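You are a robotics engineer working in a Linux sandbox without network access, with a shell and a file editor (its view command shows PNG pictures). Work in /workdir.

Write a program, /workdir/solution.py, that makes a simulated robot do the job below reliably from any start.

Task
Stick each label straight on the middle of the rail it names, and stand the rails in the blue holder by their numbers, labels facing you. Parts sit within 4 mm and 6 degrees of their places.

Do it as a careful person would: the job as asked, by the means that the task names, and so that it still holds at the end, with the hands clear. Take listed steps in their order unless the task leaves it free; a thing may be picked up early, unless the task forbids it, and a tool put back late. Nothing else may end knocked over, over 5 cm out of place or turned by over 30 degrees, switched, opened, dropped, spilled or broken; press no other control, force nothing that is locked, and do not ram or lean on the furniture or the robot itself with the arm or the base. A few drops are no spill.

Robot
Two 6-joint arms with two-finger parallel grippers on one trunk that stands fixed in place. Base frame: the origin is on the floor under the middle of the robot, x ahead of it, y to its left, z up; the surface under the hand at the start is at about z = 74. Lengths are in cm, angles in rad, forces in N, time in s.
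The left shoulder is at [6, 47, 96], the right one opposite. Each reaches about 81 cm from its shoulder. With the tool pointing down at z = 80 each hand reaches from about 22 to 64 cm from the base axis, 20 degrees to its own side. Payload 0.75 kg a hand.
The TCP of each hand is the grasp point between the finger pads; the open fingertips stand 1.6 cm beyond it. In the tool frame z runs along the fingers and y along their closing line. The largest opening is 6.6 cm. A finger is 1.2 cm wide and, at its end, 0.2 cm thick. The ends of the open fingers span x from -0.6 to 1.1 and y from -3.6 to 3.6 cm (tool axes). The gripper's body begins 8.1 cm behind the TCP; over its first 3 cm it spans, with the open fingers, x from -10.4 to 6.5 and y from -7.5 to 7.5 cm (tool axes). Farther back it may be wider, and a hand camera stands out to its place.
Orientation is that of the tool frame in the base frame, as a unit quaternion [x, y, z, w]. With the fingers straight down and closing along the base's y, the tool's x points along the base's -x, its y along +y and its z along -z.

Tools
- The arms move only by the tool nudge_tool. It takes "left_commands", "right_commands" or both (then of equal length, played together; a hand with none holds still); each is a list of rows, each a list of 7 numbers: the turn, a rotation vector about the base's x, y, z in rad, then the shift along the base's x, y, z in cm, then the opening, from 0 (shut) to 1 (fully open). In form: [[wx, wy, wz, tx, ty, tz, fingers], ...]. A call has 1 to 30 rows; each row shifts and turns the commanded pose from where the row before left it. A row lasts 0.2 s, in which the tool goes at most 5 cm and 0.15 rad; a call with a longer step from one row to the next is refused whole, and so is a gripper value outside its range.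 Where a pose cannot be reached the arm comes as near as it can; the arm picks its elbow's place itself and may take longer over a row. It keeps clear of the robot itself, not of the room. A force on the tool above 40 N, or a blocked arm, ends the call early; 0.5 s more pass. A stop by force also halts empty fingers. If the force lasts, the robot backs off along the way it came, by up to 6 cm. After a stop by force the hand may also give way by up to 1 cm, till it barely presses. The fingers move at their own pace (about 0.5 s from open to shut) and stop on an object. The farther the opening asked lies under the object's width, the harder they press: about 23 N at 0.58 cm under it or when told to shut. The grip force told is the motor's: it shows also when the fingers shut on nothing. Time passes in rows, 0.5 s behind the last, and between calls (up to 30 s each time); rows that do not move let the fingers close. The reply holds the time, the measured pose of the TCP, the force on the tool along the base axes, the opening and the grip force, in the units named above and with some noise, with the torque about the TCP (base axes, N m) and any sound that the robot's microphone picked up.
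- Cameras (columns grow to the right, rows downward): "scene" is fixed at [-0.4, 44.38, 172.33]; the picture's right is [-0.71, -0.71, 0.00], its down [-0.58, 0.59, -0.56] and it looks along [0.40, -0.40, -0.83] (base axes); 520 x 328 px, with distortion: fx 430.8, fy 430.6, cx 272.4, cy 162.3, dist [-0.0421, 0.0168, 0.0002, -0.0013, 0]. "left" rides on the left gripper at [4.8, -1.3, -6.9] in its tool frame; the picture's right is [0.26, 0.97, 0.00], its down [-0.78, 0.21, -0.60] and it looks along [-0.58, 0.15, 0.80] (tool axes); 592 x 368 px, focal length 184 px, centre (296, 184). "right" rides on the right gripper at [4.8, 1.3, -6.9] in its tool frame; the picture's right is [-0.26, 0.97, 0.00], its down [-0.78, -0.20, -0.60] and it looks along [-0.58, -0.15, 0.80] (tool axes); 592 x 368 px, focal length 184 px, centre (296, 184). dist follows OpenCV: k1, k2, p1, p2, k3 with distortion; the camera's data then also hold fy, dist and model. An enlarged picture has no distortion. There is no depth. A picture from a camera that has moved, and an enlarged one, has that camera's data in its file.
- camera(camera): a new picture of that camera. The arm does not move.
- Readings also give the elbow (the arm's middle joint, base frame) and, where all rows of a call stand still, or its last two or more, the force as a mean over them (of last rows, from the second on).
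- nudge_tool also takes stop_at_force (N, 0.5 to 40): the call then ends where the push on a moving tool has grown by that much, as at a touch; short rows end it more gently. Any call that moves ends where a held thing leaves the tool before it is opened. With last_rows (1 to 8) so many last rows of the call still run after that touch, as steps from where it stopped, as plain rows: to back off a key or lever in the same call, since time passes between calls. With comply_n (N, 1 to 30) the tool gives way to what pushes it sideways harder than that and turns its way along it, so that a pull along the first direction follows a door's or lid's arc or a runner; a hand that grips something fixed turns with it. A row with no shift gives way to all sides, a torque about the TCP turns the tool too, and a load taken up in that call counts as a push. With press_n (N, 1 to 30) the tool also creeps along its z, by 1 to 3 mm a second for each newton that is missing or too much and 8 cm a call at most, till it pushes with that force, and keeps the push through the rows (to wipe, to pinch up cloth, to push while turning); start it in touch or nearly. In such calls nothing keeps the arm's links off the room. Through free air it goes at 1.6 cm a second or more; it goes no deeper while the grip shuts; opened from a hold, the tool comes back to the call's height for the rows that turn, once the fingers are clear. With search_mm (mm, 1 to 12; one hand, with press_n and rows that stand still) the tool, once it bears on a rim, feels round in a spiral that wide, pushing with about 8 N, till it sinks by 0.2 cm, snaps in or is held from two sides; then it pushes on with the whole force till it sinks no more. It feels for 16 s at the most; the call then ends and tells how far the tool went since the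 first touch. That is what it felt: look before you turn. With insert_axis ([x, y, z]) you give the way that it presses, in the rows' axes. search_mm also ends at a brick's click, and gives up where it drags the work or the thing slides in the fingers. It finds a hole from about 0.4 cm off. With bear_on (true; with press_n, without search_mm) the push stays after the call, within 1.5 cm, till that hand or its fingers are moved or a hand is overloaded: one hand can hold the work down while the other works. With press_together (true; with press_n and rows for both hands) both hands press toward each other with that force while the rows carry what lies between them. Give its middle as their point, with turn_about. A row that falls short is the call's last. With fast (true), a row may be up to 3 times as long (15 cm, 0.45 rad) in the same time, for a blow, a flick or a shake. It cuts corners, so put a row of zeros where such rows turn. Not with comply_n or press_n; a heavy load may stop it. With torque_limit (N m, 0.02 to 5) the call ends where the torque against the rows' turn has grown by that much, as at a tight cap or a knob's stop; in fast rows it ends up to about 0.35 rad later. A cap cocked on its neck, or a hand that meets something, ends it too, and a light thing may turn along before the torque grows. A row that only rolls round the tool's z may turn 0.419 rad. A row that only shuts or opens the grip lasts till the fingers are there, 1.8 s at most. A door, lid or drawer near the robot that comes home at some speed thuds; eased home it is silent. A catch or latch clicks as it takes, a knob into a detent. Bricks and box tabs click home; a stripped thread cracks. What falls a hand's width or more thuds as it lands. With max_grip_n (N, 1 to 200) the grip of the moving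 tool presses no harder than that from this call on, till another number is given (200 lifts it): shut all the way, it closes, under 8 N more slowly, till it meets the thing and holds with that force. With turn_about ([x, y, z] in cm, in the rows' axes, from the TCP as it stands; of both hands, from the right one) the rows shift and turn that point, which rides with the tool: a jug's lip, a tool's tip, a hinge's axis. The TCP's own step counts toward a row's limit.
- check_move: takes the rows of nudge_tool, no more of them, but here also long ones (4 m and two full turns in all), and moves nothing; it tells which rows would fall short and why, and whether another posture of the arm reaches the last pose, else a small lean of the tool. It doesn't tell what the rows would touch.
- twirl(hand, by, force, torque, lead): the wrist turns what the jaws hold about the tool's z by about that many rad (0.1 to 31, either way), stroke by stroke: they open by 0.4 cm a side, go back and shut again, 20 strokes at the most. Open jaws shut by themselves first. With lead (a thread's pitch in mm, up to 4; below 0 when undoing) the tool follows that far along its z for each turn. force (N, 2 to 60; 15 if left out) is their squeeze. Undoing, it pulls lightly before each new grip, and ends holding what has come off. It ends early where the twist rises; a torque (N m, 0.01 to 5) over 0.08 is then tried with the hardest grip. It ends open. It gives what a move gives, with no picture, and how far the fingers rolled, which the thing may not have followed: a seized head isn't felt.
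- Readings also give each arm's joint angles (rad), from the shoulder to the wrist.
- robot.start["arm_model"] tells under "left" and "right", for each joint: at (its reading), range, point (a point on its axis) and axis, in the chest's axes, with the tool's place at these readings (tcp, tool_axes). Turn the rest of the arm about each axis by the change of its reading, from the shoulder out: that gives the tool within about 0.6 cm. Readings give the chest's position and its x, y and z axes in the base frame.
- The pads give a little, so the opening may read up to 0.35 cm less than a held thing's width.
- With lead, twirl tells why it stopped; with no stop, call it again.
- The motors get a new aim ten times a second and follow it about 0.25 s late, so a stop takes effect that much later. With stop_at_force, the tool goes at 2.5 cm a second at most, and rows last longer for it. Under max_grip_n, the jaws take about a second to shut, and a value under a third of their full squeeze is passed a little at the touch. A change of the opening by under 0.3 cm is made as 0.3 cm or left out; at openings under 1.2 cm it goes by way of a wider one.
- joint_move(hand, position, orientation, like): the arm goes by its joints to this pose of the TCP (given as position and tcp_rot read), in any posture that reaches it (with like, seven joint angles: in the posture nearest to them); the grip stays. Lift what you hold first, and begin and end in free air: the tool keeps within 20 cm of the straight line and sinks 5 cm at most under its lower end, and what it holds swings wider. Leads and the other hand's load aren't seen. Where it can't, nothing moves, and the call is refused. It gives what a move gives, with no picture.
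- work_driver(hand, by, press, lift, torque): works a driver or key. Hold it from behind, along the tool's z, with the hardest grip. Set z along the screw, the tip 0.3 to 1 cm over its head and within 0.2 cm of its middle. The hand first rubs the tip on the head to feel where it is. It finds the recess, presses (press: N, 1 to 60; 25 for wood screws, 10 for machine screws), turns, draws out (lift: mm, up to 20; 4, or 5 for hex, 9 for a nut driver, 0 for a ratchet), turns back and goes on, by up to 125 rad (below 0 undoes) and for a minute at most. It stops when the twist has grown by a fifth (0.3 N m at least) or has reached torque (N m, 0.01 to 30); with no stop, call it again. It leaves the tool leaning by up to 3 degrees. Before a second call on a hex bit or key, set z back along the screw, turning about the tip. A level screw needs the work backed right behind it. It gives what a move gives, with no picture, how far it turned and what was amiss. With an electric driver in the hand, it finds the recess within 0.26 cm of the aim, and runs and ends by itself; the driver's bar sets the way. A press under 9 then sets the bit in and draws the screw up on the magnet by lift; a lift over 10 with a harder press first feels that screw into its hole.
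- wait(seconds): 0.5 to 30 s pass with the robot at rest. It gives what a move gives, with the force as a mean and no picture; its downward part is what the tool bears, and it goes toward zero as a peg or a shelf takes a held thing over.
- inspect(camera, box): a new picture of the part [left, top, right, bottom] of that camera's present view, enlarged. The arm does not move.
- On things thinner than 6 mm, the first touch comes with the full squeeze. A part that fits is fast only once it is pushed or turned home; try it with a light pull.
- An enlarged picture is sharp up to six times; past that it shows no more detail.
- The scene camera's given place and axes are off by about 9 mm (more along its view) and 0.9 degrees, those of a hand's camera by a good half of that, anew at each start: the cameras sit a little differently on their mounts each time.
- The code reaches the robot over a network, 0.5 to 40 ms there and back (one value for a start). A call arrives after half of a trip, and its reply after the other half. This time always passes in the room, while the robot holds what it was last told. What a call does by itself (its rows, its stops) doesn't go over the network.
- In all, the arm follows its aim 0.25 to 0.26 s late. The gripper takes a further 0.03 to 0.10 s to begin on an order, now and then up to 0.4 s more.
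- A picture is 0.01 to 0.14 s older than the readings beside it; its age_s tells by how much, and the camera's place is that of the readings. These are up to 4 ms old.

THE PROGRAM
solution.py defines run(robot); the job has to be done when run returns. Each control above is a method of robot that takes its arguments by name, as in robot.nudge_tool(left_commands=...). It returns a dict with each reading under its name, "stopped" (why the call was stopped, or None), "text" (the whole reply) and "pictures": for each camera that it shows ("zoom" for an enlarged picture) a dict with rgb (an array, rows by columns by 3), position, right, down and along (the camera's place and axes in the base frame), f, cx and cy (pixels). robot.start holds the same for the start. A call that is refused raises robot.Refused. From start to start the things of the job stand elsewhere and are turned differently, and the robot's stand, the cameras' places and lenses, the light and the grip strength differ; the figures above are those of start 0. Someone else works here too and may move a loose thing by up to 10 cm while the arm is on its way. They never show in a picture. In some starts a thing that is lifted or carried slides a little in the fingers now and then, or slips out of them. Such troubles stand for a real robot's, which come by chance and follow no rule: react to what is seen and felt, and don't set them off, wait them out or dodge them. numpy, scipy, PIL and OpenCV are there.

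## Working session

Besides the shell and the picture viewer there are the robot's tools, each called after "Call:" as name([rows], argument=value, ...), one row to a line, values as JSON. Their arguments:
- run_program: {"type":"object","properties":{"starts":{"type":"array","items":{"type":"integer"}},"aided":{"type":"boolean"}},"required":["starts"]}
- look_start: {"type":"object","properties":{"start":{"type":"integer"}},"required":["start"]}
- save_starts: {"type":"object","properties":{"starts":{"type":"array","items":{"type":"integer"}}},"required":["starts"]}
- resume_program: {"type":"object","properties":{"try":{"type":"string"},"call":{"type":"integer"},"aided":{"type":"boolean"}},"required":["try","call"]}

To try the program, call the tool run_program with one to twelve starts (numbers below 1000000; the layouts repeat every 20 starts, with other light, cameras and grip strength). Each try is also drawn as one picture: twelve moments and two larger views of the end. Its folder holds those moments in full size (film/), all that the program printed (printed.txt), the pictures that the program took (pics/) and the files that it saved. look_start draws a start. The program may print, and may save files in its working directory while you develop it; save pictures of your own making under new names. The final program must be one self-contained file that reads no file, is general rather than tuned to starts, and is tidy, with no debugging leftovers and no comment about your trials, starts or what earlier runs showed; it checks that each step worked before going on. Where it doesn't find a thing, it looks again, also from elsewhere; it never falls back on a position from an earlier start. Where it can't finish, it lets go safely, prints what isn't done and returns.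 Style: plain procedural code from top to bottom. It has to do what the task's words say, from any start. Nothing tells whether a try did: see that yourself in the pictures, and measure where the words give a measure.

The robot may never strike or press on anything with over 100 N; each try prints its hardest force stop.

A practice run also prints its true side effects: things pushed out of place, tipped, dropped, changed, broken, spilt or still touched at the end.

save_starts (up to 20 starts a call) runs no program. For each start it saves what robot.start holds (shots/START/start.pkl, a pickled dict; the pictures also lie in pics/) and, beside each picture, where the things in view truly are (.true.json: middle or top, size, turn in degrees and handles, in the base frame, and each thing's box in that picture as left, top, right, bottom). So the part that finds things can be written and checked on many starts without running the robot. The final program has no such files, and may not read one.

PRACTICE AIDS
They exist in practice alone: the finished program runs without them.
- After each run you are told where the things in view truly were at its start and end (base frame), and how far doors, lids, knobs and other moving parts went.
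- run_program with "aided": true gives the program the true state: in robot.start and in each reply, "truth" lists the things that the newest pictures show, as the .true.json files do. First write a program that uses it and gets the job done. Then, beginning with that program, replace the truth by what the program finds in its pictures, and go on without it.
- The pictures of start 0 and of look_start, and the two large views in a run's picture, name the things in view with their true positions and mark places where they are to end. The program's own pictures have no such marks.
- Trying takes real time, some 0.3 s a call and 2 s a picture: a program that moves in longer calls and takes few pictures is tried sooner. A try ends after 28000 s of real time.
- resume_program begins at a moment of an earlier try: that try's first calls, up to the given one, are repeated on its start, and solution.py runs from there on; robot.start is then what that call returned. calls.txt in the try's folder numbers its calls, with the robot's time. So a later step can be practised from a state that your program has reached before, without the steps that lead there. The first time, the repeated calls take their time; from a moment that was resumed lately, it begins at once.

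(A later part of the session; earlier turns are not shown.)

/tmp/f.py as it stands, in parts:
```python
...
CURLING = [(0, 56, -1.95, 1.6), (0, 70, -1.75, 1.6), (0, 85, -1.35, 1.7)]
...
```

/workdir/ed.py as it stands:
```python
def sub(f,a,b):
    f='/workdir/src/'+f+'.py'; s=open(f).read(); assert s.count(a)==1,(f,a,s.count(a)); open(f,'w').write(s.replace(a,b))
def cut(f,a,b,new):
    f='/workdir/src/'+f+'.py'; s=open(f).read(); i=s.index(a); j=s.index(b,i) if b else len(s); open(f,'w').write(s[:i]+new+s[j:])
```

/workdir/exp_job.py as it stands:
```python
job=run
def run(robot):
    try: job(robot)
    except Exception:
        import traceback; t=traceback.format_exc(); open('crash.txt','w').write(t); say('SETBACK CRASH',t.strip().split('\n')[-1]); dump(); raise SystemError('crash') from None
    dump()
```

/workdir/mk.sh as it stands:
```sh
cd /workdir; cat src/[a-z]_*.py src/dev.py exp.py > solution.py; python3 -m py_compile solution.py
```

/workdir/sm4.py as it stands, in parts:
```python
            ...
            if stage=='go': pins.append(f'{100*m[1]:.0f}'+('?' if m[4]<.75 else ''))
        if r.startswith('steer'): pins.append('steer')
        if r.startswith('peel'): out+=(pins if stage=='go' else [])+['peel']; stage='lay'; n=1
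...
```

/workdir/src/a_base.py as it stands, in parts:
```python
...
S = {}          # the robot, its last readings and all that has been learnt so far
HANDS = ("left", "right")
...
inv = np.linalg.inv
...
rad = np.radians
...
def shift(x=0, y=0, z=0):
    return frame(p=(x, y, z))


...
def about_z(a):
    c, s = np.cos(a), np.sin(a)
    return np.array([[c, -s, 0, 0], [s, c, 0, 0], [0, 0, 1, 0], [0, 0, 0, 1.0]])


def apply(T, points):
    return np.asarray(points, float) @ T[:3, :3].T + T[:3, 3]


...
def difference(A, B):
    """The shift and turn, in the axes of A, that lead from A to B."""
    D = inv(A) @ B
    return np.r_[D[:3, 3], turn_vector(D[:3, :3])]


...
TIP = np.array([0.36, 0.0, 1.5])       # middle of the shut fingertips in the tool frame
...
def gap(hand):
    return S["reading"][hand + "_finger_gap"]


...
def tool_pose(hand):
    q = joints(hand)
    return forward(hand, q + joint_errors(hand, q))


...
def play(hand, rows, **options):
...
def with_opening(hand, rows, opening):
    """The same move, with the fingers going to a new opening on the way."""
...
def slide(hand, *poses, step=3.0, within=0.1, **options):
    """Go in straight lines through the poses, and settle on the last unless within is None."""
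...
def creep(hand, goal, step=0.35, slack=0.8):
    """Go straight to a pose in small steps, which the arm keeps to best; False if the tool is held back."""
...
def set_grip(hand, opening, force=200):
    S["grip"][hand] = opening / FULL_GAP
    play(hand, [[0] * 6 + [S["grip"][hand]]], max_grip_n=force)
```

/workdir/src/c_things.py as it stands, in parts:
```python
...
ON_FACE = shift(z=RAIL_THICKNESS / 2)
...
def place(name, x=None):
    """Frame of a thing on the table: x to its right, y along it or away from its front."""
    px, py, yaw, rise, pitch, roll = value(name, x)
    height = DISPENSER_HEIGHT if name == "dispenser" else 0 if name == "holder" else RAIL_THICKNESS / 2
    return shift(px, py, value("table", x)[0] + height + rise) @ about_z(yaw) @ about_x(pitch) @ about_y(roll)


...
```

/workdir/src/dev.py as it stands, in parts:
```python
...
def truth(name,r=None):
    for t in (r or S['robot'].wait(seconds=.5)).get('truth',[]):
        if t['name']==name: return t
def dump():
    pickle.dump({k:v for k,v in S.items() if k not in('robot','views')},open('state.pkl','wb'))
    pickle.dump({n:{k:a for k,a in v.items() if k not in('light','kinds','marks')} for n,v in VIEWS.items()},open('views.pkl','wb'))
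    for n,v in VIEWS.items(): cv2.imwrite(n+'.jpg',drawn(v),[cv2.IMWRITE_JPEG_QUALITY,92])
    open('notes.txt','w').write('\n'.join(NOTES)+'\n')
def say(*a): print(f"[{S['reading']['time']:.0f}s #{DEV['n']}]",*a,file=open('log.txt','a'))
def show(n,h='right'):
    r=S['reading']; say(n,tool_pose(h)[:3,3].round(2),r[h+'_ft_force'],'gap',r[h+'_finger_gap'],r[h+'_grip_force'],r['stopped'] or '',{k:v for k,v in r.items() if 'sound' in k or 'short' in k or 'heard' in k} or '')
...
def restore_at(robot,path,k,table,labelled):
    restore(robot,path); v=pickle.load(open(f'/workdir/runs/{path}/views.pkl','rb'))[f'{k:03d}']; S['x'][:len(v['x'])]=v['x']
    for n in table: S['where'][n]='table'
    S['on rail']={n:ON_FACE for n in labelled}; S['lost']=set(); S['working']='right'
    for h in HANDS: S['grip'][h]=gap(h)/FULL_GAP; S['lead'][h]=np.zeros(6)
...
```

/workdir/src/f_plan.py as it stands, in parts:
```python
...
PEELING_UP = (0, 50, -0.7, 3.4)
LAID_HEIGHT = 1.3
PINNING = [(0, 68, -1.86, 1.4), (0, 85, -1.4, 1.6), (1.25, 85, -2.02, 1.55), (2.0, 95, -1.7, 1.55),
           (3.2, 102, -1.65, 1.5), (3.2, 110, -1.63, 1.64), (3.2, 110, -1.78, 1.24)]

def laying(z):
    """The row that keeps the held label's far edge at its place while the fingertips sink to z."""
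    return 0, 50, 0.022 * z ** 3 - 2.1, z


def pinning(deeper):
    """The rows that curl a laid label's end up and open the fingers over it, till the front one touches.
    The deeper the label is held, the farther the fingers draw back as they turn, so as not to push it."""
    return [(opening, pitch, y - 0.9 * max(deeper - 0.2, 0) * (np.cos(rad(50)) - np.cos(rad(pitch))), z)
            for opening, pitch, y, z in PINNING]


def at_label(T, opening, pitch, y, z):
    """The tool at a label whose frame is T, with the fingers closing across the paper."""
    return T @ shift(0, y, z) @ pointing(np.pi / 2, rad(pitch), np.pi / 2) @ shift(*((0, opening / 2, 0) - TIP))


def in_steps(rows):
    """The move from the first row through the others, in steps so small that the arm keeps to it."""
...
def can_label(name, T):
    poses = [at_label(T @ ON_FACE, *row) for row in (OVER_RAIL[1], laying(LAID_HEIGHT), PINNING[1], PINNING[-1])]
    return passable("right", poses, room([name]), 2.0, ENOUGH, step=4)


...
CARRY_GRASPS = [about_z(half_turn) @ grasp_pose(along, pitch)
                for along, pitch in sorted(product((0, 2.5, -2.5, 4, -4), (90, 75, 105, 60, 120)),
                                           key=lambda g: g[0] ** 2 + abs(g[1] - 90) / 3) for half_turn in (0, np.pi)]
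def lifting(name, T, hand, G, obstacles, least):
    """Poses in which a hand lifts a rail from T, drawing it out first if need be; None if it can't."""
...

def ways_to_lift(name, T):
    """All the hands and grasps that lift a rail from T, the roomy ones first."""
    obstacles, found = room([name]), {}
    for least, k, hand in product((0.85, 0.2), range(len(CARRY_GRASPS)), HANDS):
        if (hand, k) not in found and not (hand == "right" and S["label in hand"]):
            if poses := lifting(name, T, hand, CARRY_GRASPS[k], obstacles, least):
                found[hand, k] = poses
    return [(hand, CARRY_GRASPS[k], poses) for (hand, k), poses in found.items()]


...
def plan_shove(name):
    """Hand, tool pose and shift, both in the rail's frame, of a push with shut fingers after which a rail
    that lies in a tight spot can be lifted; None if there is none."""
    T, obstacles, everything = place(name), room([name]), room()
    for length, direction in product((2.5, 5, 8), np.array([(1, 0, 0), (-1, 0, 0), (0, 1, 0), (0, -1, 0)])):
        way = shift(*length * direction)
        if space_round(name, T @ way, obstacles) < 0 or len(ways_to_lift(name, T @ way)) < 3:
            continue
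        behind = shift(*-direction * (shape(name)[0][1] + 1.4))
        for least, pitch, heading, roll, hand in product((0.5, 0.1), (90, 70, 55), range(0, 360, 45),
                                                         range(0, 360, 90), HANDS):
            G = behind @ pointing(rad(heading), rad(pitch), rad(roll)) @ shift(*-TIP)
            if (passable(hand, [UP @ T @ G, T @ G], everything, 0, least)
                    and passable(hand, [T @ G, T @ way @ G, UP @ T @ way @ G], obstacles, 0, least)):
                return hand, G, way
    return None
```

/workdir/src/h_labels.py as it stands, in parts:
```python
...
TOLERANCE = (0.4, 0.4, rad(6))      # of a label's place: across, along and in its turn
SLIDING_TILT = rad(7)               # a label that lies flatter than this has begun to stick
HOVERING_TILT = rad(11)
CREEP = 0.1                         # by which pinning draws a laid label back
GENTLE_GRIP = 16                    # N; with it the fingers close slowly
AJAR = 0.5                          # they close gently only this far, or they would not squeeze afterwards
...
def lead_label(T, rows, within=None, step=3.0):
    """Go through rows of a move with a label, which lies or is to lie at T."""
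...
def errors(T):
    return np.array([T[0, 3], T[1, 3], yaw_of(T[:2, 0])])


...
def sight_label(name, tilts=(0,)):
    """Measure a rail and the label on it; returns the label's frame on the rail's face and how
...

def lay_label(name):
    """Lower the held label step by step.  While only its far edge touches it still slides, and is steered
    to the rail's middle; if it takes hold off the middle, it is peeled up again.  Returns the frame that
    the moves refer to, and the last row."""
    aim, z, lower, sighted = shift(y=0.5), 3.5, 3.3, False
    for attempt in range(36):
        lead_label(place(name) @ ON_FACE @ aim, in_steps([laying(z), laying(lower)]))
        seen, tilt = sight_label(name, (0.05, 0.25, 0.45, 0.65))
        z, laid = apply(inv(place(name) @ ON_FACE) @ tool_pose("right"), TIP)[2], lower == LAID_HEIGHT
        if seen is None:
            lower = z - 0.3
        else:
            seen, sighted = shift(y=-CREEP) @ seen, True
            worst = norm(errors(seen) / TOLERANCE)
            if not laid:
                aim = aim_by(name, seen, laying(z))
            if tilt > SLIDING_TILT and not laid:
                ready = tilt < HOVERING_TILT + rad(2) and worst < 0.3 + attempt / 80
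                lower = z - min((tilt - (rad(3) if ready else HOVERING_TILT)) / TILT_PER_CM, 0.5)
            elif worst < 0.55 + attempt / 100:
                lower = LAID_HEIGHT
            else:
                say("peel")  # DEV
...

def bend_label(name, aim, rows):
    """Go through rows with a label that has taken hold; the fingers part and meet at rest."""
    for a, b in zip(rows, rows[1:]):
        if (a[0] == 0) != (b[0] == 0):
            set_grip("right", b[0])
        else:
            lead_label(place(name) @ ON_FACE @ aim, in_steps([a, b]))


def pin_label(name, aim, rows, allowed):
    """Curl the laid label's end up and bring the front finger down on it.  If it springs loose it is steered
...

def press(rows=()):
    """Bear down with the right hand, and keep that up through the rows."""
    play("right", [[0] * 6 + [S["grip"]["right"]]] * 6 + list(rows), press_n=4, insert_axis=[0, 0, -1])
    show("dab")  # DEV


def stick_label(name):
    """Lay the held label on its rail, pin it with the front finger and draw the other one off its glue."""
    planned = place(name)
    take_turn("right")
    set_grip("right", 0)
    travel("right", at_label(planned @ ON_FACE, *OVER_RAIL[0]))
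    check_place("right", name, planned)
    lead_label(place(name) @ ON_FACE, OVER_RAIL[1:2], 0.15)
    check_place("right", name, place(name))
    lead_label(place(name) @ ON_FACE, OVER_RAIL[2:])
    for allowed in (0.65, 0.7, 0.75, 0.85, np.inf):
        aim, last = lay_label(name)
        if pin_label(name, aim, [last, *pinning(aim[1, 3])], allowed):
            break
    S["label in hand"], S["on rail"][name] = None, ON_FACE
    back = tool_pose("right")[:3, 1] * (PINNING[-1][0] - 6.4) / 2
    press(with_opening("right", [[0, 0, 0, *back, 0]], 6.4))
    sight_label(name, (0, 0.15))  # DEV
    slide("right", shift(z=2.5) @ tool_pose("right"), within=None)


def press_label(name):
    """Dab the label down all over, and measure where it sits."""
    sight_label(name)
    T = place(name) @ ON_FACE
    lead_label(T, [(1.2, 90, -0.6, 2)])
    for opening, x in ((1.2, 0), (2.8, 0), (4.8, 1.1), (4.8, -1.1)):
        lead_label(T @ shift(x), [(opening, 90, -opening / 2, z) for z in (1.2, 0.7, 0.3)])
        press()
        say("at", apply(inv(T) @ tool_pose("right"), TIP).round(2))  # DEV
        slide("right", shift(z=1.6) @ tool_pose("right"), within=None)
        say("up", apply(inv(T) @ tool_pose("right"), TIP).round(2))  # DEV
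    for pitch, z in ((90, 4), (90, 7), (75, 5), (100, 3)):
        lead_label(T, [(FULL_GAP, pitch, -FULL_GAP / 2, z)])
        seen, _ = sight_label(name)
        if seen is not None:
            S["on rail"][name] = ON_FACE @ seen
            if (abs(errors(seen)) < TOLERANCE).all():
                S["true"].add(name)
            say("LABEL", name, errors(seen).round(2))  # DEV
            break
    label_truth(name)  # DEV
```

View /workdir/v/m1.png

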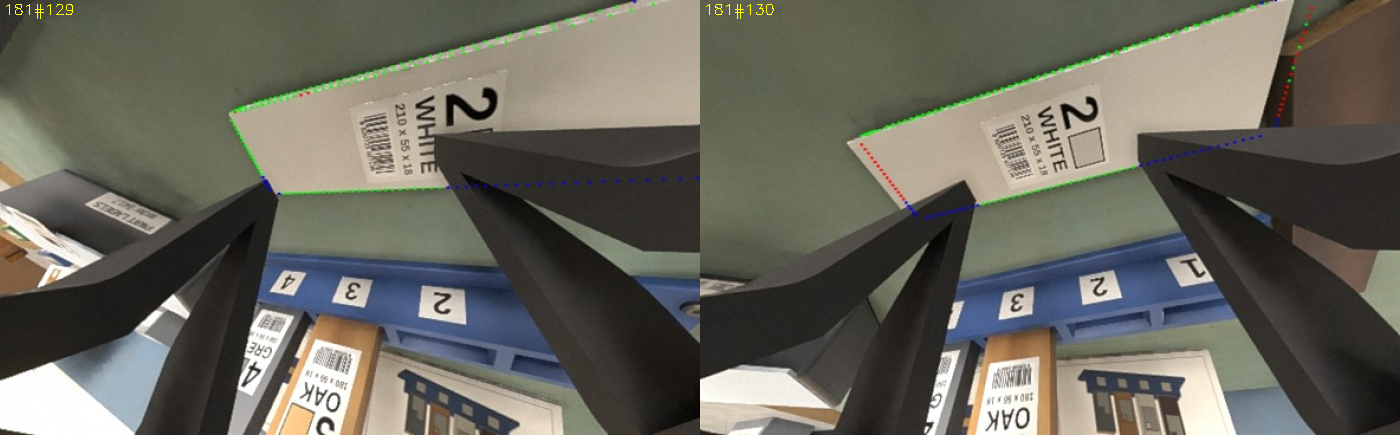

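```bash
cd /workdir && cp -r src src_pinning_backup && cat > e2.py <<'EOF'
from ed import *
cut('f_plan','PINNING = [','def laying','CURLING = [(0, 68, -1.86, 1.4), (0, 85, -1.45, 1.6), (0, 93, -1.3, 1.6)]\n\n\n')
cut('f_plan','def pinning','def at_label','''def curling(deeper):
    """The rows that bend a laid label's end upright.  The deeper the label is held, the farther the
    fingers draw back as they turn, so as not to push it."""
    return [(opening, pitch, y - 0.9 * max(deeper - 0.2, 0) * (np.cos(rad(50)) - np.cos(rad(pitch))), z)
            for opening, pitch, y, z in CURLING]


''')
sub('f_plan','laying(LAID_HEIGHT), PINNING[1], PINNING[-1])]','laying(LAID_HEIGHT), CURLING[-1], (0, 93, -3.5, 0.6))]')
sub('f_plan','''        for least, pitch, heading, roll, hand in product((0.5, 0.1), (90, 70, 55), range(0, 360, 45),
                                                         range(0, 360, 90), HANDS):''','''        for least, pitch, heading, roll, hand in product((0.5, 0.1), (90, 70, 55), range(0, 360, 45),
                                                         range(0, 360, 90), empty_hands()):''')
sub('f_plan','''range(len(CARRY_GRASPS)), HANDS):
        if (hand, k) not in found and not (hand == "right" and S["label in hand"]):
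            if poses := lifting(name, T, hand, CARRY_GRASPS[k], obstacles, least):
                found[hand, k] = poses
''','''range(len(CARRY_GRASPS)), empty_hands()):
        if (hand, k) not in found and (poses := lifting(name, T, hand, CARRY_GRASPS[k], obstacles, least)):
            found[hand, k] = poses
''')
sub('f_plan','def ways_to_lift','''def empty_hands():
    return ("left",) if S["label in hand"] else HANDS


def ways_to_lift''')
cut('h_labels','def bend_label','def stick_label','''def curl_label(name, aim, rows, allowed):
    """Bend the laid label's end upright.  If the label then sticks farther off than the allowed share of
    the tolerance, it is peeled up again."""
    for k in range(1, len(rows)):
        lead_label(place(name) @ ON_FACE @ aim, in_steps(rows[k - 1:k + 1]))
        seen, _ = sight_label(name, (0, 0.15))
        if seen is not None and max(abs(errors(shift(y=-CREEP) @ seen) / TOLERANCE)) > allowed:
            say("peel back")  # DEV
            lead_label(place(name) @ ON_FACE @ aim, in_steps(rows[k::-1] + [PEELING_UP]))
            return False
    return True


def press(rows=(), force=4):
    """Bear down with the right hand, and keep that up through the rows."""
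    play("right", [[0] * 6 + [S["grip"]["right"]]] * 6 + list(rows), press_n=force, insert_axis=[0, 0, -1])
    show("dab")  # DEV


def release_label(name):
    """Slide the shut fingertips down the label's upright end till they stand on the rail.  Then the front
    one keeps the label in place while the other is drawn off its glue."""
    height = tip_height(name)
    for force in (12, 12, 12, 14, 16, 19, 22, 25):
        press(force=force)
        before, height = height, tip_height(name)
        say("sink", height.round(2), S["reading"]["right_grip_force"])  # DEV
        if height < 0.15 or before - 0.1 < height < 0.4:
            break
    sight_label(name, (0, 0.15))  # DEV
    back = tool_pose("right")[:3, 1] * -2.4
    press(with_opening("right", [[0, 0, 0, *back, 0]], 4.8))
    sight_label(name, (0, 0.15))  # DEV
    slide("right", shift(z=2.5) @ tool_pose("right"), within=None)


''')
cut('h_labels','        if pin_label(name','def press_label','''        if curl_label(name, aim, [last, *curling(aim[1, 3])], allowed):
            break
    S["label in hand"], S["on rail"][name] = None, ON_FACE
    release_label(name)


''')
sub('h_labels','''"""Lay the held label on its rail, pin it with the front finger and draw the other one off its glue."""''','''"""Lay the held label on the middle of its rail and let go of it."""''')
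sub('h_labels','''        z, laid = apply(inv(place(name) @ ON_FACE) @ tool_pose("right"), TIP)[2], lower == LAID_HEIGHT''','''        z, laid = tip_height(name), lower == LAID_HEIGHT''')
sub('h_labels','def lay_label','''def tip_height(name):
    return apply(inv(place(name) @ ON_FACE) @ tool_pose("right"), TIP)[2]


def lay_label''')
sub('h_labels','''            if (abs(errors(seen)) < TOLERANCE).all():
                S["true"].add(name)
            say("LABEL", name, errors(seen).round(2))  # DEV
            break
''','''            say("LABEL", name, errors(seen).round(2))  # DEV
            if (abs(errors(seen)) < TOLERANCE).all():
                S["true"].add(name)
                break
''')
sub('h_labels','by which pinning draws','by which letting go draws')
EOF
python3 e2.py && cat > exp.py <<'EOF'
def run(robot):
    name='walnut'
    restore_at(robot,'096_start192',150,[name],['grey','oak','white']); S['grip']['right']=0; S['label in hand']=name
    aim=shift(-.22,.32)@about_z(.01)
    print(curl_label(name,aim,[laying(1.2),*curling(.32)],.65))
    set_grip('right',0,8); print(gap('right'),S['reading']['right_grip_force'])
    S["label in hand"], S["on rail"][name] = None, ON_FACE
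    release_label(name); set_grip('right',4.8); press_label(name); dump()
EOF
bash mk.sh
```

```text
(no output)
```

Call:
resume_program(try="096_start192", call=750, aided=true)

```text
start 192: the program ran to its end; ended at 915 s after 68 calls; force stops 1, the hardest at 144 N; side effects: none; picture: runs/101_start192/film.png
truly, at the start (base frame, cm): walnut rail middle [32.8, 8.7, 74.9], turned -90.0 degrees; walnut rail label middle [45.3, -49.6, 81.6], turned -104.0 degrees; white rail middle [32.9, 30.7, 74.9], turned -104.0 degrees; white rail label middle [48.3, -38.0, 81.6], turned -104.0 degrees; oak rail middle [40.4, 16.8, 74.9], turned -93.0 degrees; oak rail label middle [43.8, -55.4, 81.6], turned -104.0 degrees; grey rail middle [26.6, -9.0, 74.9], turned 176.0 degrees; grey rail label middle [46.8, -43.8, 81.6], turned -104.0 degrees; labelling leaflet middle [70.6, -9.1, 87.3], turned -107.0 degrees; ribbon box middle [80.0, 29.0, 76.5], turned -100.0 degrees
truly, at the end (base frame, cm): walnut rail middle [33.4, -11.1, 74.9], turned 1.0 degrees; walnut rail label middle [32.7, -11.3, 75.8], turned 176.0 degrees; white rail middle [47.1, -9.3, 85.3], turned 90.0 degrees; white rail label middle [46.1, -9.2, 85.5], turned -90.0 degrees; oak rail middle [47.1, -16.7, 83.8], turned -90.0 degrees; oak rail label middle [46.1, -16.5, 83.6], turned -90.0 degrees; grey rail middle [47.0, -23.9, 82.3], turned -90.0 degrees; grey rail label middle [46.1, -23.8, 82.2], turned -90.0 degrees; labelling leaflet middle [70.6, -9.1, 87.3], turned -107.0 degrees; part label dispenser middle [50.1, -47.7, 77.7], turned -104.0 degrees
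True
0.03 31.7
```

```bash
cd /workdir && cut -c1-220 runs/101_start192/log.txt; tail -70 runs/101_start192/calls.txt | head -50 | cut -c1-160
```

```text
[854s #1] match walnut [0.02 0.11] [-0.3  0.3] 0.97
[854s #1] tip [-0.24 -1.45  1.25] ('rail true-est', [-0.13, 0.11], [32.6, -11.9], 'label', [0.01, 0.6, 1.9])
[858s #2] match walnut [ 0.02 -0.  ] [0.2 0. ] 0.93
[858s #2] tip [-0.18 -1.14  1.32] ('rail true-est', [-0.1, -0.0], [32.6, -11.7], 'label', [0.01, 0.8, 1.9])
[860s #3] match walnut [ 0.02 -0.  ] [-0.4  0.2] 0.97
[860s #3] tip [-0.26 -0.95  1.63] ('rail true-est', [-0.11, 0.02], [32.6, -11.5], 'label', [0.02, 0.9, 2.0])
[864s #3] dab [ 32.76 -10.14  78.54] [-2.0, -2.8, 16.2] gap 0.03 31.5  
[864s #3] sink 1.18 31.5
[866s #3] dab [ 32.74 -10.17  78.45] [-1.4, -2.5, 13.4] gap 0.03 32.3  
[866s #3] sink 1.09 32.3
[867s #3] dab [ 32.74 -10.17  78.45] [-1.0, -2.1, 13.9] gap 0.03 31.8  
[867s #3] sink 1.09 31.8
[869s #3] dab [ 32.76 -10.14  78.46] [-2.1, -2.5, 16.1] gap 0.03 32.5  
[869s #3] sink 1.1 32.5
[871s #3] dab [ 32.79 -10.11  78.46] [-2.9, -3.1, 18.1] gap 0.03 31.5  
[871s #3] sink 1.1 31.5
[873s #3] dab [ 32.8  -10.1   78.46] [-3.5, -5.2, 20.6] gap 0.03 31.7  
[873s #3] sink 1.1 31.7
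[874s #3] dab [ 32.85 -10.03  78.47] [-4.4, -7.3, 24.2] gap 0.03 32.2  
[874s #3] sink 1.11 32.2
[876s #3] dab [32.91 -9.92 78.39] [-4.9, -7.0, 26.2] gap 0.03 31.6  
[876s #3] sink 1.04 31.6
[876s #4] match walnut [ 1.1  -1.83] [3.9 0.1] 0.21
[876s #4] tip [-0.34 -1.18  1.04] ('rail true-est', [-0.13, -0.13], [33.1, -10.8], 'label', [-0.1, -0.3, 2.7])
[878s #4] STOP row 1 (right hand): 144 N (the r [32.8 -9.7 77.8] 4.47 press<release_label<run<<module><_run_code<_run_module_as_main
[878s #4] dab [32.76 -9.65 77.82] [1.5, 3.7, -2.7] gap 4.47 0.0 stopped in row 1 (right hand): the force on the tool passed its limit at 144 N (the readings are from after the stop); the commanded pose is now the measure
[878s #5] match walnut [0.83 0.29] [-3.2  1.1] 0.93
[878s #5] tip [ 0.16 -4.02  0.71] ('rail true-est', [-0.01, -0.09], [33.3, -11.2], 'label', [0.6, 0.2, 0.9])
[881s #6] match walnut [0.88 0.17] [-4.7  0. ] 0.98
[881s #6] tip [-0.02 -4.21  3.23] ('rail true-est', [-0.15, -0.08], [33.3, -11.2], 'label', [0.6, 0.2, 0.9])
[889s #6] dab [ 32.84 -11.3   77.43] [-0.4, -0.3, 8.7] gap 1.15 0.2  
[889s #6] at [-0.06  0.01  0.06]
[889s #6] up [0.17 0.16 1.13]
[894s #6] dab [ 32.89 -11.29  77.43] [-3.6, -3.0, 8.4] gap 2.8 1.3  
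[894s #6] at [-0.11 -0.01  0.06]
[894s #6] up [0.13 0.19 1.26]
[899s #6] dab [ 31.65 -11.41  77.48] [-1.7, -2.8, 8.3] gap 4.72 0.1  
[899s #6] at [1.14 0.13 0.11]
[900s #6] up [1.29 0.38 1.1 ]
[904s #6] dab [ 33.96 -11.06  77.44] [-0.8, -2.1, 9.9] gap 4.8 1.2  
[904s #6] at [-1.17 -0.23  0.07]
[905s #6] up [-1.09 -0.2   1.19]
[906s #7] match walnut [0.9  0.15] [-4.8  0. ] 0.97
[906s #7] tip [-0.16 -3.39  4.13] ('rail true-est', [-0.23, -0.15], [33.4, -11.1], 'label', [0.7, 0.19, 0.9])
[906s #7] LABEL walnut [ 0.65  0.16 -0.08]
[908s #8] match walnut [0.97 0.15] [-5.  0.] 0.97
[908s #8] tip [-0.01 -3.38  6.83] ('rail true-est', [-0.24, -0.11], [33.4, -11.1], 'label', [0.7, 0.19, 0.9])
[908s #8] LABEL walnut [ 0.71  0.16 -0.09]
[910s #9] match walnut [0.93 0.11] [-5.1  0. ] 0.96
[910s #9] tip [ 0.08 -3.57  5.64] ('rail true-est', [-0.14, -0.22], [33.4, -11.1], 'label', [0.7, 0.19, 0.9])
[910s #9] LABEL walnut [ 0.66  0.12 -0.09]
[913s #10] match walnut [0.87 0.26] [-5.  0.] 0.95
[913s #10] tip [ 0.04 -3.11  2.86] ('rail true-est', [-0.21, 0.03], [33.4, -11.1], 'label', [0.7, 0.2, 0.9])
[913s #10] LABEL walnut [ 0.61  0.27 -0.09]
[913s #10]    TRUE label on rail [-0.7  -0.19  0.9 ] 175.0 0 [75.8, 75.9] rail [33.4, -11.1, 74.9] 1.0
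749 849.2 s camera
750 850.6 s wait
751 851.6 s wait
752 851.6 s camera
753 852.5 s nudge_tool
754 853.2 s nudge_tool
755 853.9 s nudge_tool
756 853.9 s camera
757 855.3 s wait
758 856.0 s nudge_tool
759 856.7 s nudge_tool
760 857.5 s nudge_tool
761 857.5 s camera
762 858.7 s wait
763 859.5 s nudge_tool
764 860.2 s nudge_tool
765 860.2 s camera
766 861.5 s wait
767 862.2 s nudge_tool
768 864.0 s nudge_tool
769 865.7 s nudge_tool
770 867.4 s nudge_tool
771 869.1 s nudge_tool
772 870.9 s nudge_tool
773 872.6 s nudge_tool
774 874.3 s nudge_tool
775 876.1 s nudge_tool
776 876.1 s camera
777 877.4 s wait
778 878.2 s nudge_tool
779 878.3 s camera
780 879.7 s wait
781 880.5 s nudge_tool
782 881.2 s nudge_tool
783 881.2 s camera
784 882.6 s wait
785 884.8 s nudge_tool
786 885.5 s nudge_tool
787 886.2 s nudge_tool
788 886.9 s nudge_tool
789 888.7 s nudge_tool
790 889.4 s nudge_tool
791 890.5 s nudge_tool
792 891.3 s nudge_tool
793 892.0 s nudge_tool
794 893.7 s nudge_tool
795 894.5 s nudge_tool
796 896.0 s nudge_tool
797 896.7 s nudge_tool
798 897.5 s nudge_tool
```

```bash
cd /workdir && for s in 181 183 190; do ls -d runs/096_start$s 2>/dev/null && grep -m1 -B2 "] aim" runs/096_start$s/log.txt | cut -c1-150; done; ls -d runs/096*; cat > exp_rel.py <<'EOF'
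CASES={192:('096_start192',150,'walnut',['walnut'],['grey','oak','white'],(-.22,.32,.01))}
def setup(robot,case):
    global name,aim
    path,k,name,table,done,a=CASES[case]
    restore_at(robot,path,k,table,done); S['grip']['right']=0; S['label in hand']=name
    aim=shift(*a[:2])@about_z(a[2]); DEV['r0']=place(name)
def tr(tag=''):
    seen,tilt=sight_label(name,(0,.15,.3)); p=apply(inv(place(name) @ ON_FACE) @ tool_pose("right"), TIP - (0, gap("right") / 2, 0))
    t=truth(name+' rail label',S['reading']); 
    print(tag,f"{100*p[1]:.0f},{100*p[2]:.0f}|"+(f"{100*errors(seen)[1]:.0f},{np.degrees(tilt):.0f}" if seen is not None else '?')+f" r{10*difference(DEV['r0'],place(name))[1]:.0f}"+(f" h{10*(t['foot_top_z'][1]-75.8):.0f} t{t['tilt']:.0f}" if t else '')+f" f{S['reading']['right_ft_force'][2]:.0f}",end=';')
    return seen is not None and abs(errors(seen)[1])<.5
def go(*rows): lead_label(place(name)@ON_FACE@aim,in_steps(rows))
EOF
cat exp_rel.py - > exp.py <<'EOF'
def run(robot):
    setup(robot,192); tr()
    go(laying(1.2),*curling(.32)); tr()
    set_grip('right',0.45); tr('open')
    for f in (4,4,4,6,6,8,8):
        press(force=f); tr(f)
        if tip_height(name)<.2: break
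    else: return
    back = tool_pose("right")[:3, 1] * -2.2
    press(with_opening("right", [[0, 0, 0, *back, 0]], 4.8)); tr()
EOF
bash mk.sh
```

```text
runs/096_start181
[202s #39] match grey [0.02 0.02] [-0.3  4.4] 0.96
[202s #39] tip [-0.16 -1.81  1.14] ('rail true-est', [0.07, -0.13], [30.2, -20.8], 'label', [0.02, 0.32, 1.8])
[202s #39] aim [-0.16  0.35  0.01]
runs/096_start183
[204s #39] match grey [-0.1   0.07] [-0.1  5.5] 0.97
[204s #39] tip [-0.23 -1.86  1.33] ('rail true-est', [0.24, 0.24], [33.6, -15.1], 'label', [-0.08, 0.29, 1.9])
[204s #39] aim [-0.08  0.19 -0.  ]
runs/096_start190
[210s #39] match grey [0.   0.03] [-0.5  4.1] 0.97
[210s #39] tip [-0.27 -1.83  1.25] ('rail true-est', [0.27, 0.28], [28.0, -12.4], 'label', [0.0, 0.3, 1.9])
[210s #39] aim [-0.19  0.42  0.  ]
runs/096_start181
runs/096_start183
runs/096_start184
runs/096_start185
runs/096_start188
runs/096_start190
runs/096_start191
runs/096_start192
```

Call:
resume_program(try="096_start192", call=750, aided=true)

```text
start 192: the program ran to its end; ended at 884 s after 35 calls; force stops 0; side effects: lb label walnut is still touched; picture: runs/102_start192/film.png
truly, at the start (base frame, cm): walnut rail middle [32.8, 8.7, 74.9], turned -90.0 degrees; walnut rail label middle [45.3, -49.6, 81.6], turned -104.0 degrees; white rail middle [32.9, 30.7, 74.9], turned -104.0 degrees; white rail label middle [48.3, -38.0, 81.6], turned -104.0 degrees; oak rail middle [40.4, 16.8, 74.9], turned -93.0 degrees; oak rail label middle [43.8, -55.4, 81.6], turned -104.0 degrees; grey rail middle [26.6, -9.0, 74.9], turned 176.0 degrees; grey rail label middle [46.8, -43.8, 81.6], turned -104.0 degrees; labelling leaflet middle [70.6, -9.1, 87.3], turned -107.0 degrees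; ribbon box middle [80.0, 29.0, 76.5], turned -100.0 degrees
truly, at the end (base frame, cm): walnut rail middle [32.7, -12.7, 74.9], turned 0.0 degrees; walnut rail label middle [32.7, -12.7, 75.9], turned 180.0 degrees; white rail middle [47.1, -9.3, 85.3], turned 90.0 degrees; white rail label middle [46.1, -9.2, 85.5], turned -90.0 degrees; oak rail middle [47.1, -16.7, 83.8], turned -90.0 degrees; oak rail label middle [46.1, -16.5, 83.6], turned -90.0 degrees; grey rail middle [47.0, -23.9, 82.3], turned -90.0 degrees; grey rail label middle [46.1, -23.8, 82.2], turned -90.0 degrees; labelling leaflet middle [70.6, -9.1, 87.3], turned -107.0 degrees; part label dispenser middle [50.1, -47.7, 77.7], turned -104.0 degrees
 -187,116|7,0 r3 h17 t4 f4; -94,151|-2,1 r2 h22 t5 f-4;open -113,143|-12,1 r3 h22 t3 f-4;4 -155,142|-11,0 r3 h21 t3 f3;4 -183,105|-9,0 r3 h20 t0 f5;4 -180,74|-13,0 r3 h19 t0 f5;6 -181,51|-12,0 r3 h20 t0 f8;6 -163,15|-13,0 r3 h20 t0 f8; -600,52|-2,0 r9 h1 t0 f6;
```

```bash
cd /workdir && grep dab runs/102_start192/log.txt | cut -c1-120; for s in 181 183 184 185 188 190; do t=$(grep -m1 "] aim" runs/096_start$s/log.txt); echo $s $t; tt=$(echo $t | sed 's/\[\([0-9]*\)s.*/\1/'); awk -v t=$tt '$2>t-1.6 && $2<t+1.2' runs/096_start$s/calls.txt | tr '\n' ';'; echo; done
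```

```text
[865s #3] dab [ 32.41 -10.96  78.77] [-0.6, 0.3, 2.9] gap 0.45 0.6  
[868s #4] dab [ 32.39 -10.69  78.39] [0.0, 0.6, 5.4] gap 0.47 1.2  
[871s #5] dab [ 32.45 -10.77  78.08] [-0.5, 0.8, 5.3] gap 0.5 1.6  
[874s #6] dab [ 32.56 -10.79  77.84] [-0.6, -0.3, 8.0] gap 0.55 3.5  
[877s #7] dab [ 32.53 -10.9   77.49] [0.8, 0.1, 8.1] gap 0.5 1.8  
[883s #8] dab [32.63 -9.33 77.68] [-4.3, -8.4, 6.2] gap 4.85 0.8  
181 [202s #39] aim [-0.16 0.35 0.01]
139 200.8 s wait;140 201.6 s nudge_tool;141 202.3 s nudge_tool;142 202.3 s camera;
183 [204s #39] aim [-0.08 0.19 -0. ]
139 203.1 s nudge_tool;140 203.8 s nudge_tool;141 203.9 s camera;
184 [203s #38] aim [0.01 0.4 0.01]
140 202.0 s nudge_tool;141 202.7 s nudge_tool;142 202.7 s camera;143 204.0 s wait;
185 [206s #39] aim [-0.12 0.73 0.01]
140 205.6 s wait;141 206.3 s nudge_tool;142 206.3 s camera;
188 [168s #34] aim [-0.02 0.4 0.01]
113 166.9 s wait;114 167.6 s nudge_tool;115 168.4 s nudge_tool;116 168.4 s camera;
190 [210s #39] aim [-0.19 0.42 0. ]
146 209.2 s nudge_tool;147 209.9 s nudge_tool;148 209.9 s camera;
```

```bash
cd /workdir && python3 - <<'EOF'
s=open('exp_rel.py').read()
s=s.replace("def setup(robot,case):","""ALL=['grey','oak','white','walnut']
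for s_,k_,a_ in ((181,39,(-.16,.35,.01)),(183,39,(-.08,.19,0)),(184,38,(.01,.4,.01)),(185,39,(-.12,.73,.01)),(188,34,(-.02,.4,.01)),(190,39,(-.19,.42,0))): CASES[s_]=(f'096_start{s_}',k_,'grey',ALL,[],a_)
TIMES={192:850.6,181:202.3,183:203.9,184:202.7,185:206.3,188:168.4,190:209.9}
def setup(robot):
    case=min(TIMES,key=lambda c:abs(TIMES[c]-robot.start['time']))""").replace("    case=min(TIMES,key=lambda c:abs(TIMES[c]-robot.start['time']))\n    global name,aim","    global name,aim\n    case=min(TIMES,key=lambda c:abs(TIMES[c]-robot.start['time']))")
open('exp_rel.py','w').write(s)
EOF
cat exp_rel.py - > exp.py <<'EOF'
def run(robot):
    setup(robot); tr()
    go(laying(1.2),*curling(aim[1,3])); tr()
    set_grip('right',0.45); tr('open')
    G=tool_pose('right'); h=tip_height(name)
    for k in range(1,6):
        slide('right',shift(z=-h*k/5)@G,within=None); tr()
        if tip_height(name)>h*(1-k/5)+.6: break
    for f in (4,6,8,8):
        press(force=f); tr(f)
        if tip_height(name)<.25: break
    else: return
    back = tool_pose("right")[:3, 1] * -2.2
    press(with_opening("right", [[0, 0, 0, *back, 0]], 4.8)); tr()
EOF
bash mk.sh
```

```text
(no output)
```

Call:
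resume_program(try="096_start181", call=142, aided=true)

```text
start 181: the program ran to its end; ended at 235 s after 38 calls; force stops 0; side effects: lb label grey is still touched; picture: runs/103_start181/film.png
truly, at the start (base frame, cm): walnut rail middle [38.5, -2.7, 74.9], turned -75.0 degrees; walnut rail label middle [25.1, -53.8, 81.6], turned -116.0 degrees; white rail middle [42.3, 23.5, 74.9], turned 79.0 degrees; white rail label middle [30.2, -43.0, 81.6], turned -116.0 degrees; oak rail middle [32.8, 8.7, 74.9], turned -95.0 degrees; oak rail label middle [22.5, -59.2, 81.6], turned -116.0 degrees; grey rail middle [26.2, -26.7, 74.9], turned -3.0 degrees; grey rail label middle [27.6, -48.4, 81.6], turned -116.0 degrees
truly, at the end (base frame, cm): walnut rail middle [38.5, -2.7, 74.9], turned -75.0 degrees; walnut rail label middle [25.1, -53.8, 81.6], turned -116.0 degrees; white rail middle [42.3, 23.5, 74.9], turned 79.0 degrees; white rail label middle [30.2, -43.0, 81.6], turned -116.0 degrees; oak rail middle [32.8, 8.7, 74.9], turned -95.0 degrees; oak rail label middle [22.5, -59.3, 81.6], turned -116.0 degrees; grey rail middle [30.2, -22.0, 74.9], turned 166.0 degrees; grey rail label middle [30.2, -21.9, 75.8], turned 166.0 degrees; part label dispenser middle [30.1, -52.9, 77.7], turned -116.0 degrees; labelling leaflet middle [67.6, -30.3, 87.3], turned -98.0 degrees
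 -181,113|3,5 r1 h18 t1 f3; -89,170|-2,1 r-1 h24 t11 f-4;open -111,177|-3,2 r-2 h25 t13 f-4; -137,161|-2,1 r-1 h24 t9 f3; -135,125|-2,0 r-1 h20 t0 f5; -103,61|-4,2 r-1 h21 t0 f2; -117,22|-4,2 r-1 h20 t0 f4; -142,10|-2,0 r-1 h20 t0 f6;4 -141,10|-2,0 r-1 h20 t0 f8; -487,32|152,0 r-1 h1 t0 f8;
```

Call:
resume_program(try="096_start185", call=142, aided=true)

```text
start 185: the program ran to its end; ended at 238 s after 38 calls; force stops 0; side effects: lb label grey is still touched; picture: runs/104_start185/film.png
truly, at the start (base frame, cm): walnut rail middle [29.4, 9.4, 74.9], turned -88.0 degrees; walnut rail label middle [29.8, -47.3, 81.6], turned -83.0 degrees; white rail middle [42.6, 31.5, 74.9], turned -116.0 degrees; white rail label middle [28.5, -35.3, 81.6], turned -83.0 degrees; oak rail middle [23.7, 17.0, 74.9], turned -91.0 degrees; oak rail label middle [30.5, -53.2, 81.6], turned -83.0 degrees; grey rail middle [26.9, -15.8, 74.9], turned -60.0 degrees; grey rail label middle [29.1, -41.3, 81.6], turned -83.0 degrees; labelling leaflet middle [65.6, -10.5, 87.3], turned -80.0 degrees; ribbon box middle [75.0, 29.0, 76.5], turned -100.0 degrees; part label dispenser middle [33.6, -43.8, 77.7], turned -83.0 degrees
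truly, at the end (base frame, cm): walnut rail middle [29.4, 9.4, 74.9], turned -88.0 degrees; walnut rail label middle [29.8, -47.3, 81.6], turned -83.0 degrees; white rail middle [42.6, 31.5, 74.9], turned -116.0 degrees; white rail label middle [28.5, -35.3, 81.6], turned -83.0 degrees; oak rail middle [23.7, 17.0, 74.9], turned -91.0 degrees; oak rail label middle [30.5, -53.2, 81.6], turned -83.0 degrees; grey rail middle [28.3, -13.1, 74.9], turned -178.0 degrees; grey rail label middle [28.4, -13.2, 75.9], turned -179.0 degrees; part label dispenser middle [33.6, -43.8, 77.7], turned -83.0 degrees; labelling leaflet middle [65.6, -10.5, 87.3], turned -80.0 degrees
 -149,125|-4,3 r2 h23 t14 f3; -82,163|3,0 r1 h29 t21 f-4;open -105,163|2,0 r1 h29 t21 f-3; -114,159|2,1 r1 h28 t20 f3; -108,105|2,1 r1 h23 t6 f2; -128,78|1,1 r1 h20 t0 f3; -126,46|0,2 r1 h20 t0 f2; -108,12|-1,2 r1 h21 t0 f3;4 -107,10|0,1 r1 h20 t0 f8; -586,34|6,0 r11 h1 t0 f7;
```

```bash
cd /workdir && cat > e2.py <<'EOF'
from ed import *
cut('h_labels','def press(rows','def stick_label','''def press(rows=()):
    """Bear down with the right hand, and keep that up through the rows."""
    play("right", [[0] * 6 + [S["grip"]["right"]]] * 6 + list(rows), press_n=4, insert_axis=[0, 0, -1])
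    show("dab")  # DEV


def release_label(name):
    """Loosen the grip and slide down the label's upright end till the fingertips stand on the rail.  Then
    the front one keeps the label in place while the other is drawn off its glue."""
    set_grip("right", AJAR)
    creep("right", shift(z=-tip_height(name)) @ tool_pose("right"), 0.33, 0.65)
    say("sink", tip_height(name).round(2))  # DEV
    for _ in range(4):
        if tip_height(name) > 0.25:
            press()
    sight_label(name, (0, 0.15))  # DEV
    back = tool_pose("right")[:3, 1] * -2.5
    press(with_opening("right", [[0, 0, 0, *back, 0]], 4.4))
    sight_label(name, (0, 0.15))  # DEV
    slide("right", shift(z=2.5) @ tool_pose("right"), within=None)


''')
sub('h_labels','''            lower = z - 0.3
        else:
''','''            lower = z - 0.3
        elif tilt < SLIDING_TILT and z > 2.7:
            return None, None
        else:
''')
sub('h_labels','''the moves refer to, and the last row."""''','''the moves refer to and the last row; None twice if the label has slipped out onto the rail."""''')
sub('h_labels','''        if curl_label(name''','''        if aim is None or curl_label(name''')
sub('h_labels','''    release_label(name)

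''','''    if aim is not None:
        release_label(name)

''')
sub('f_plan','(0, 85, -1.45, 1.6), (0, 93, -1.3, 1.6)]','(0, 90, -1.36, 1.55)]')
sub('f_plan','(0, 93, -3.5, 0.6)','(0, 90, -3.5, 0.6)')
EOF
python3 e2.py && cp exp_job.py exp.py && bash mk.sh && python3 - <<'EOF'
s=open('/workdir/sm4.py').read()
s=s.replace("        if r.startswith('steer')","        if r.startswith('sink') and v[0]>.3: out.append(f'sink{v[0]}')\n        if r.startswith('STOP'): out.append('<'+r[:60]+'>')\n        if r.startswith('steer')")
open('/workdir/sm4.py','w').write(s)
EOF
```

```text
(no output)
```

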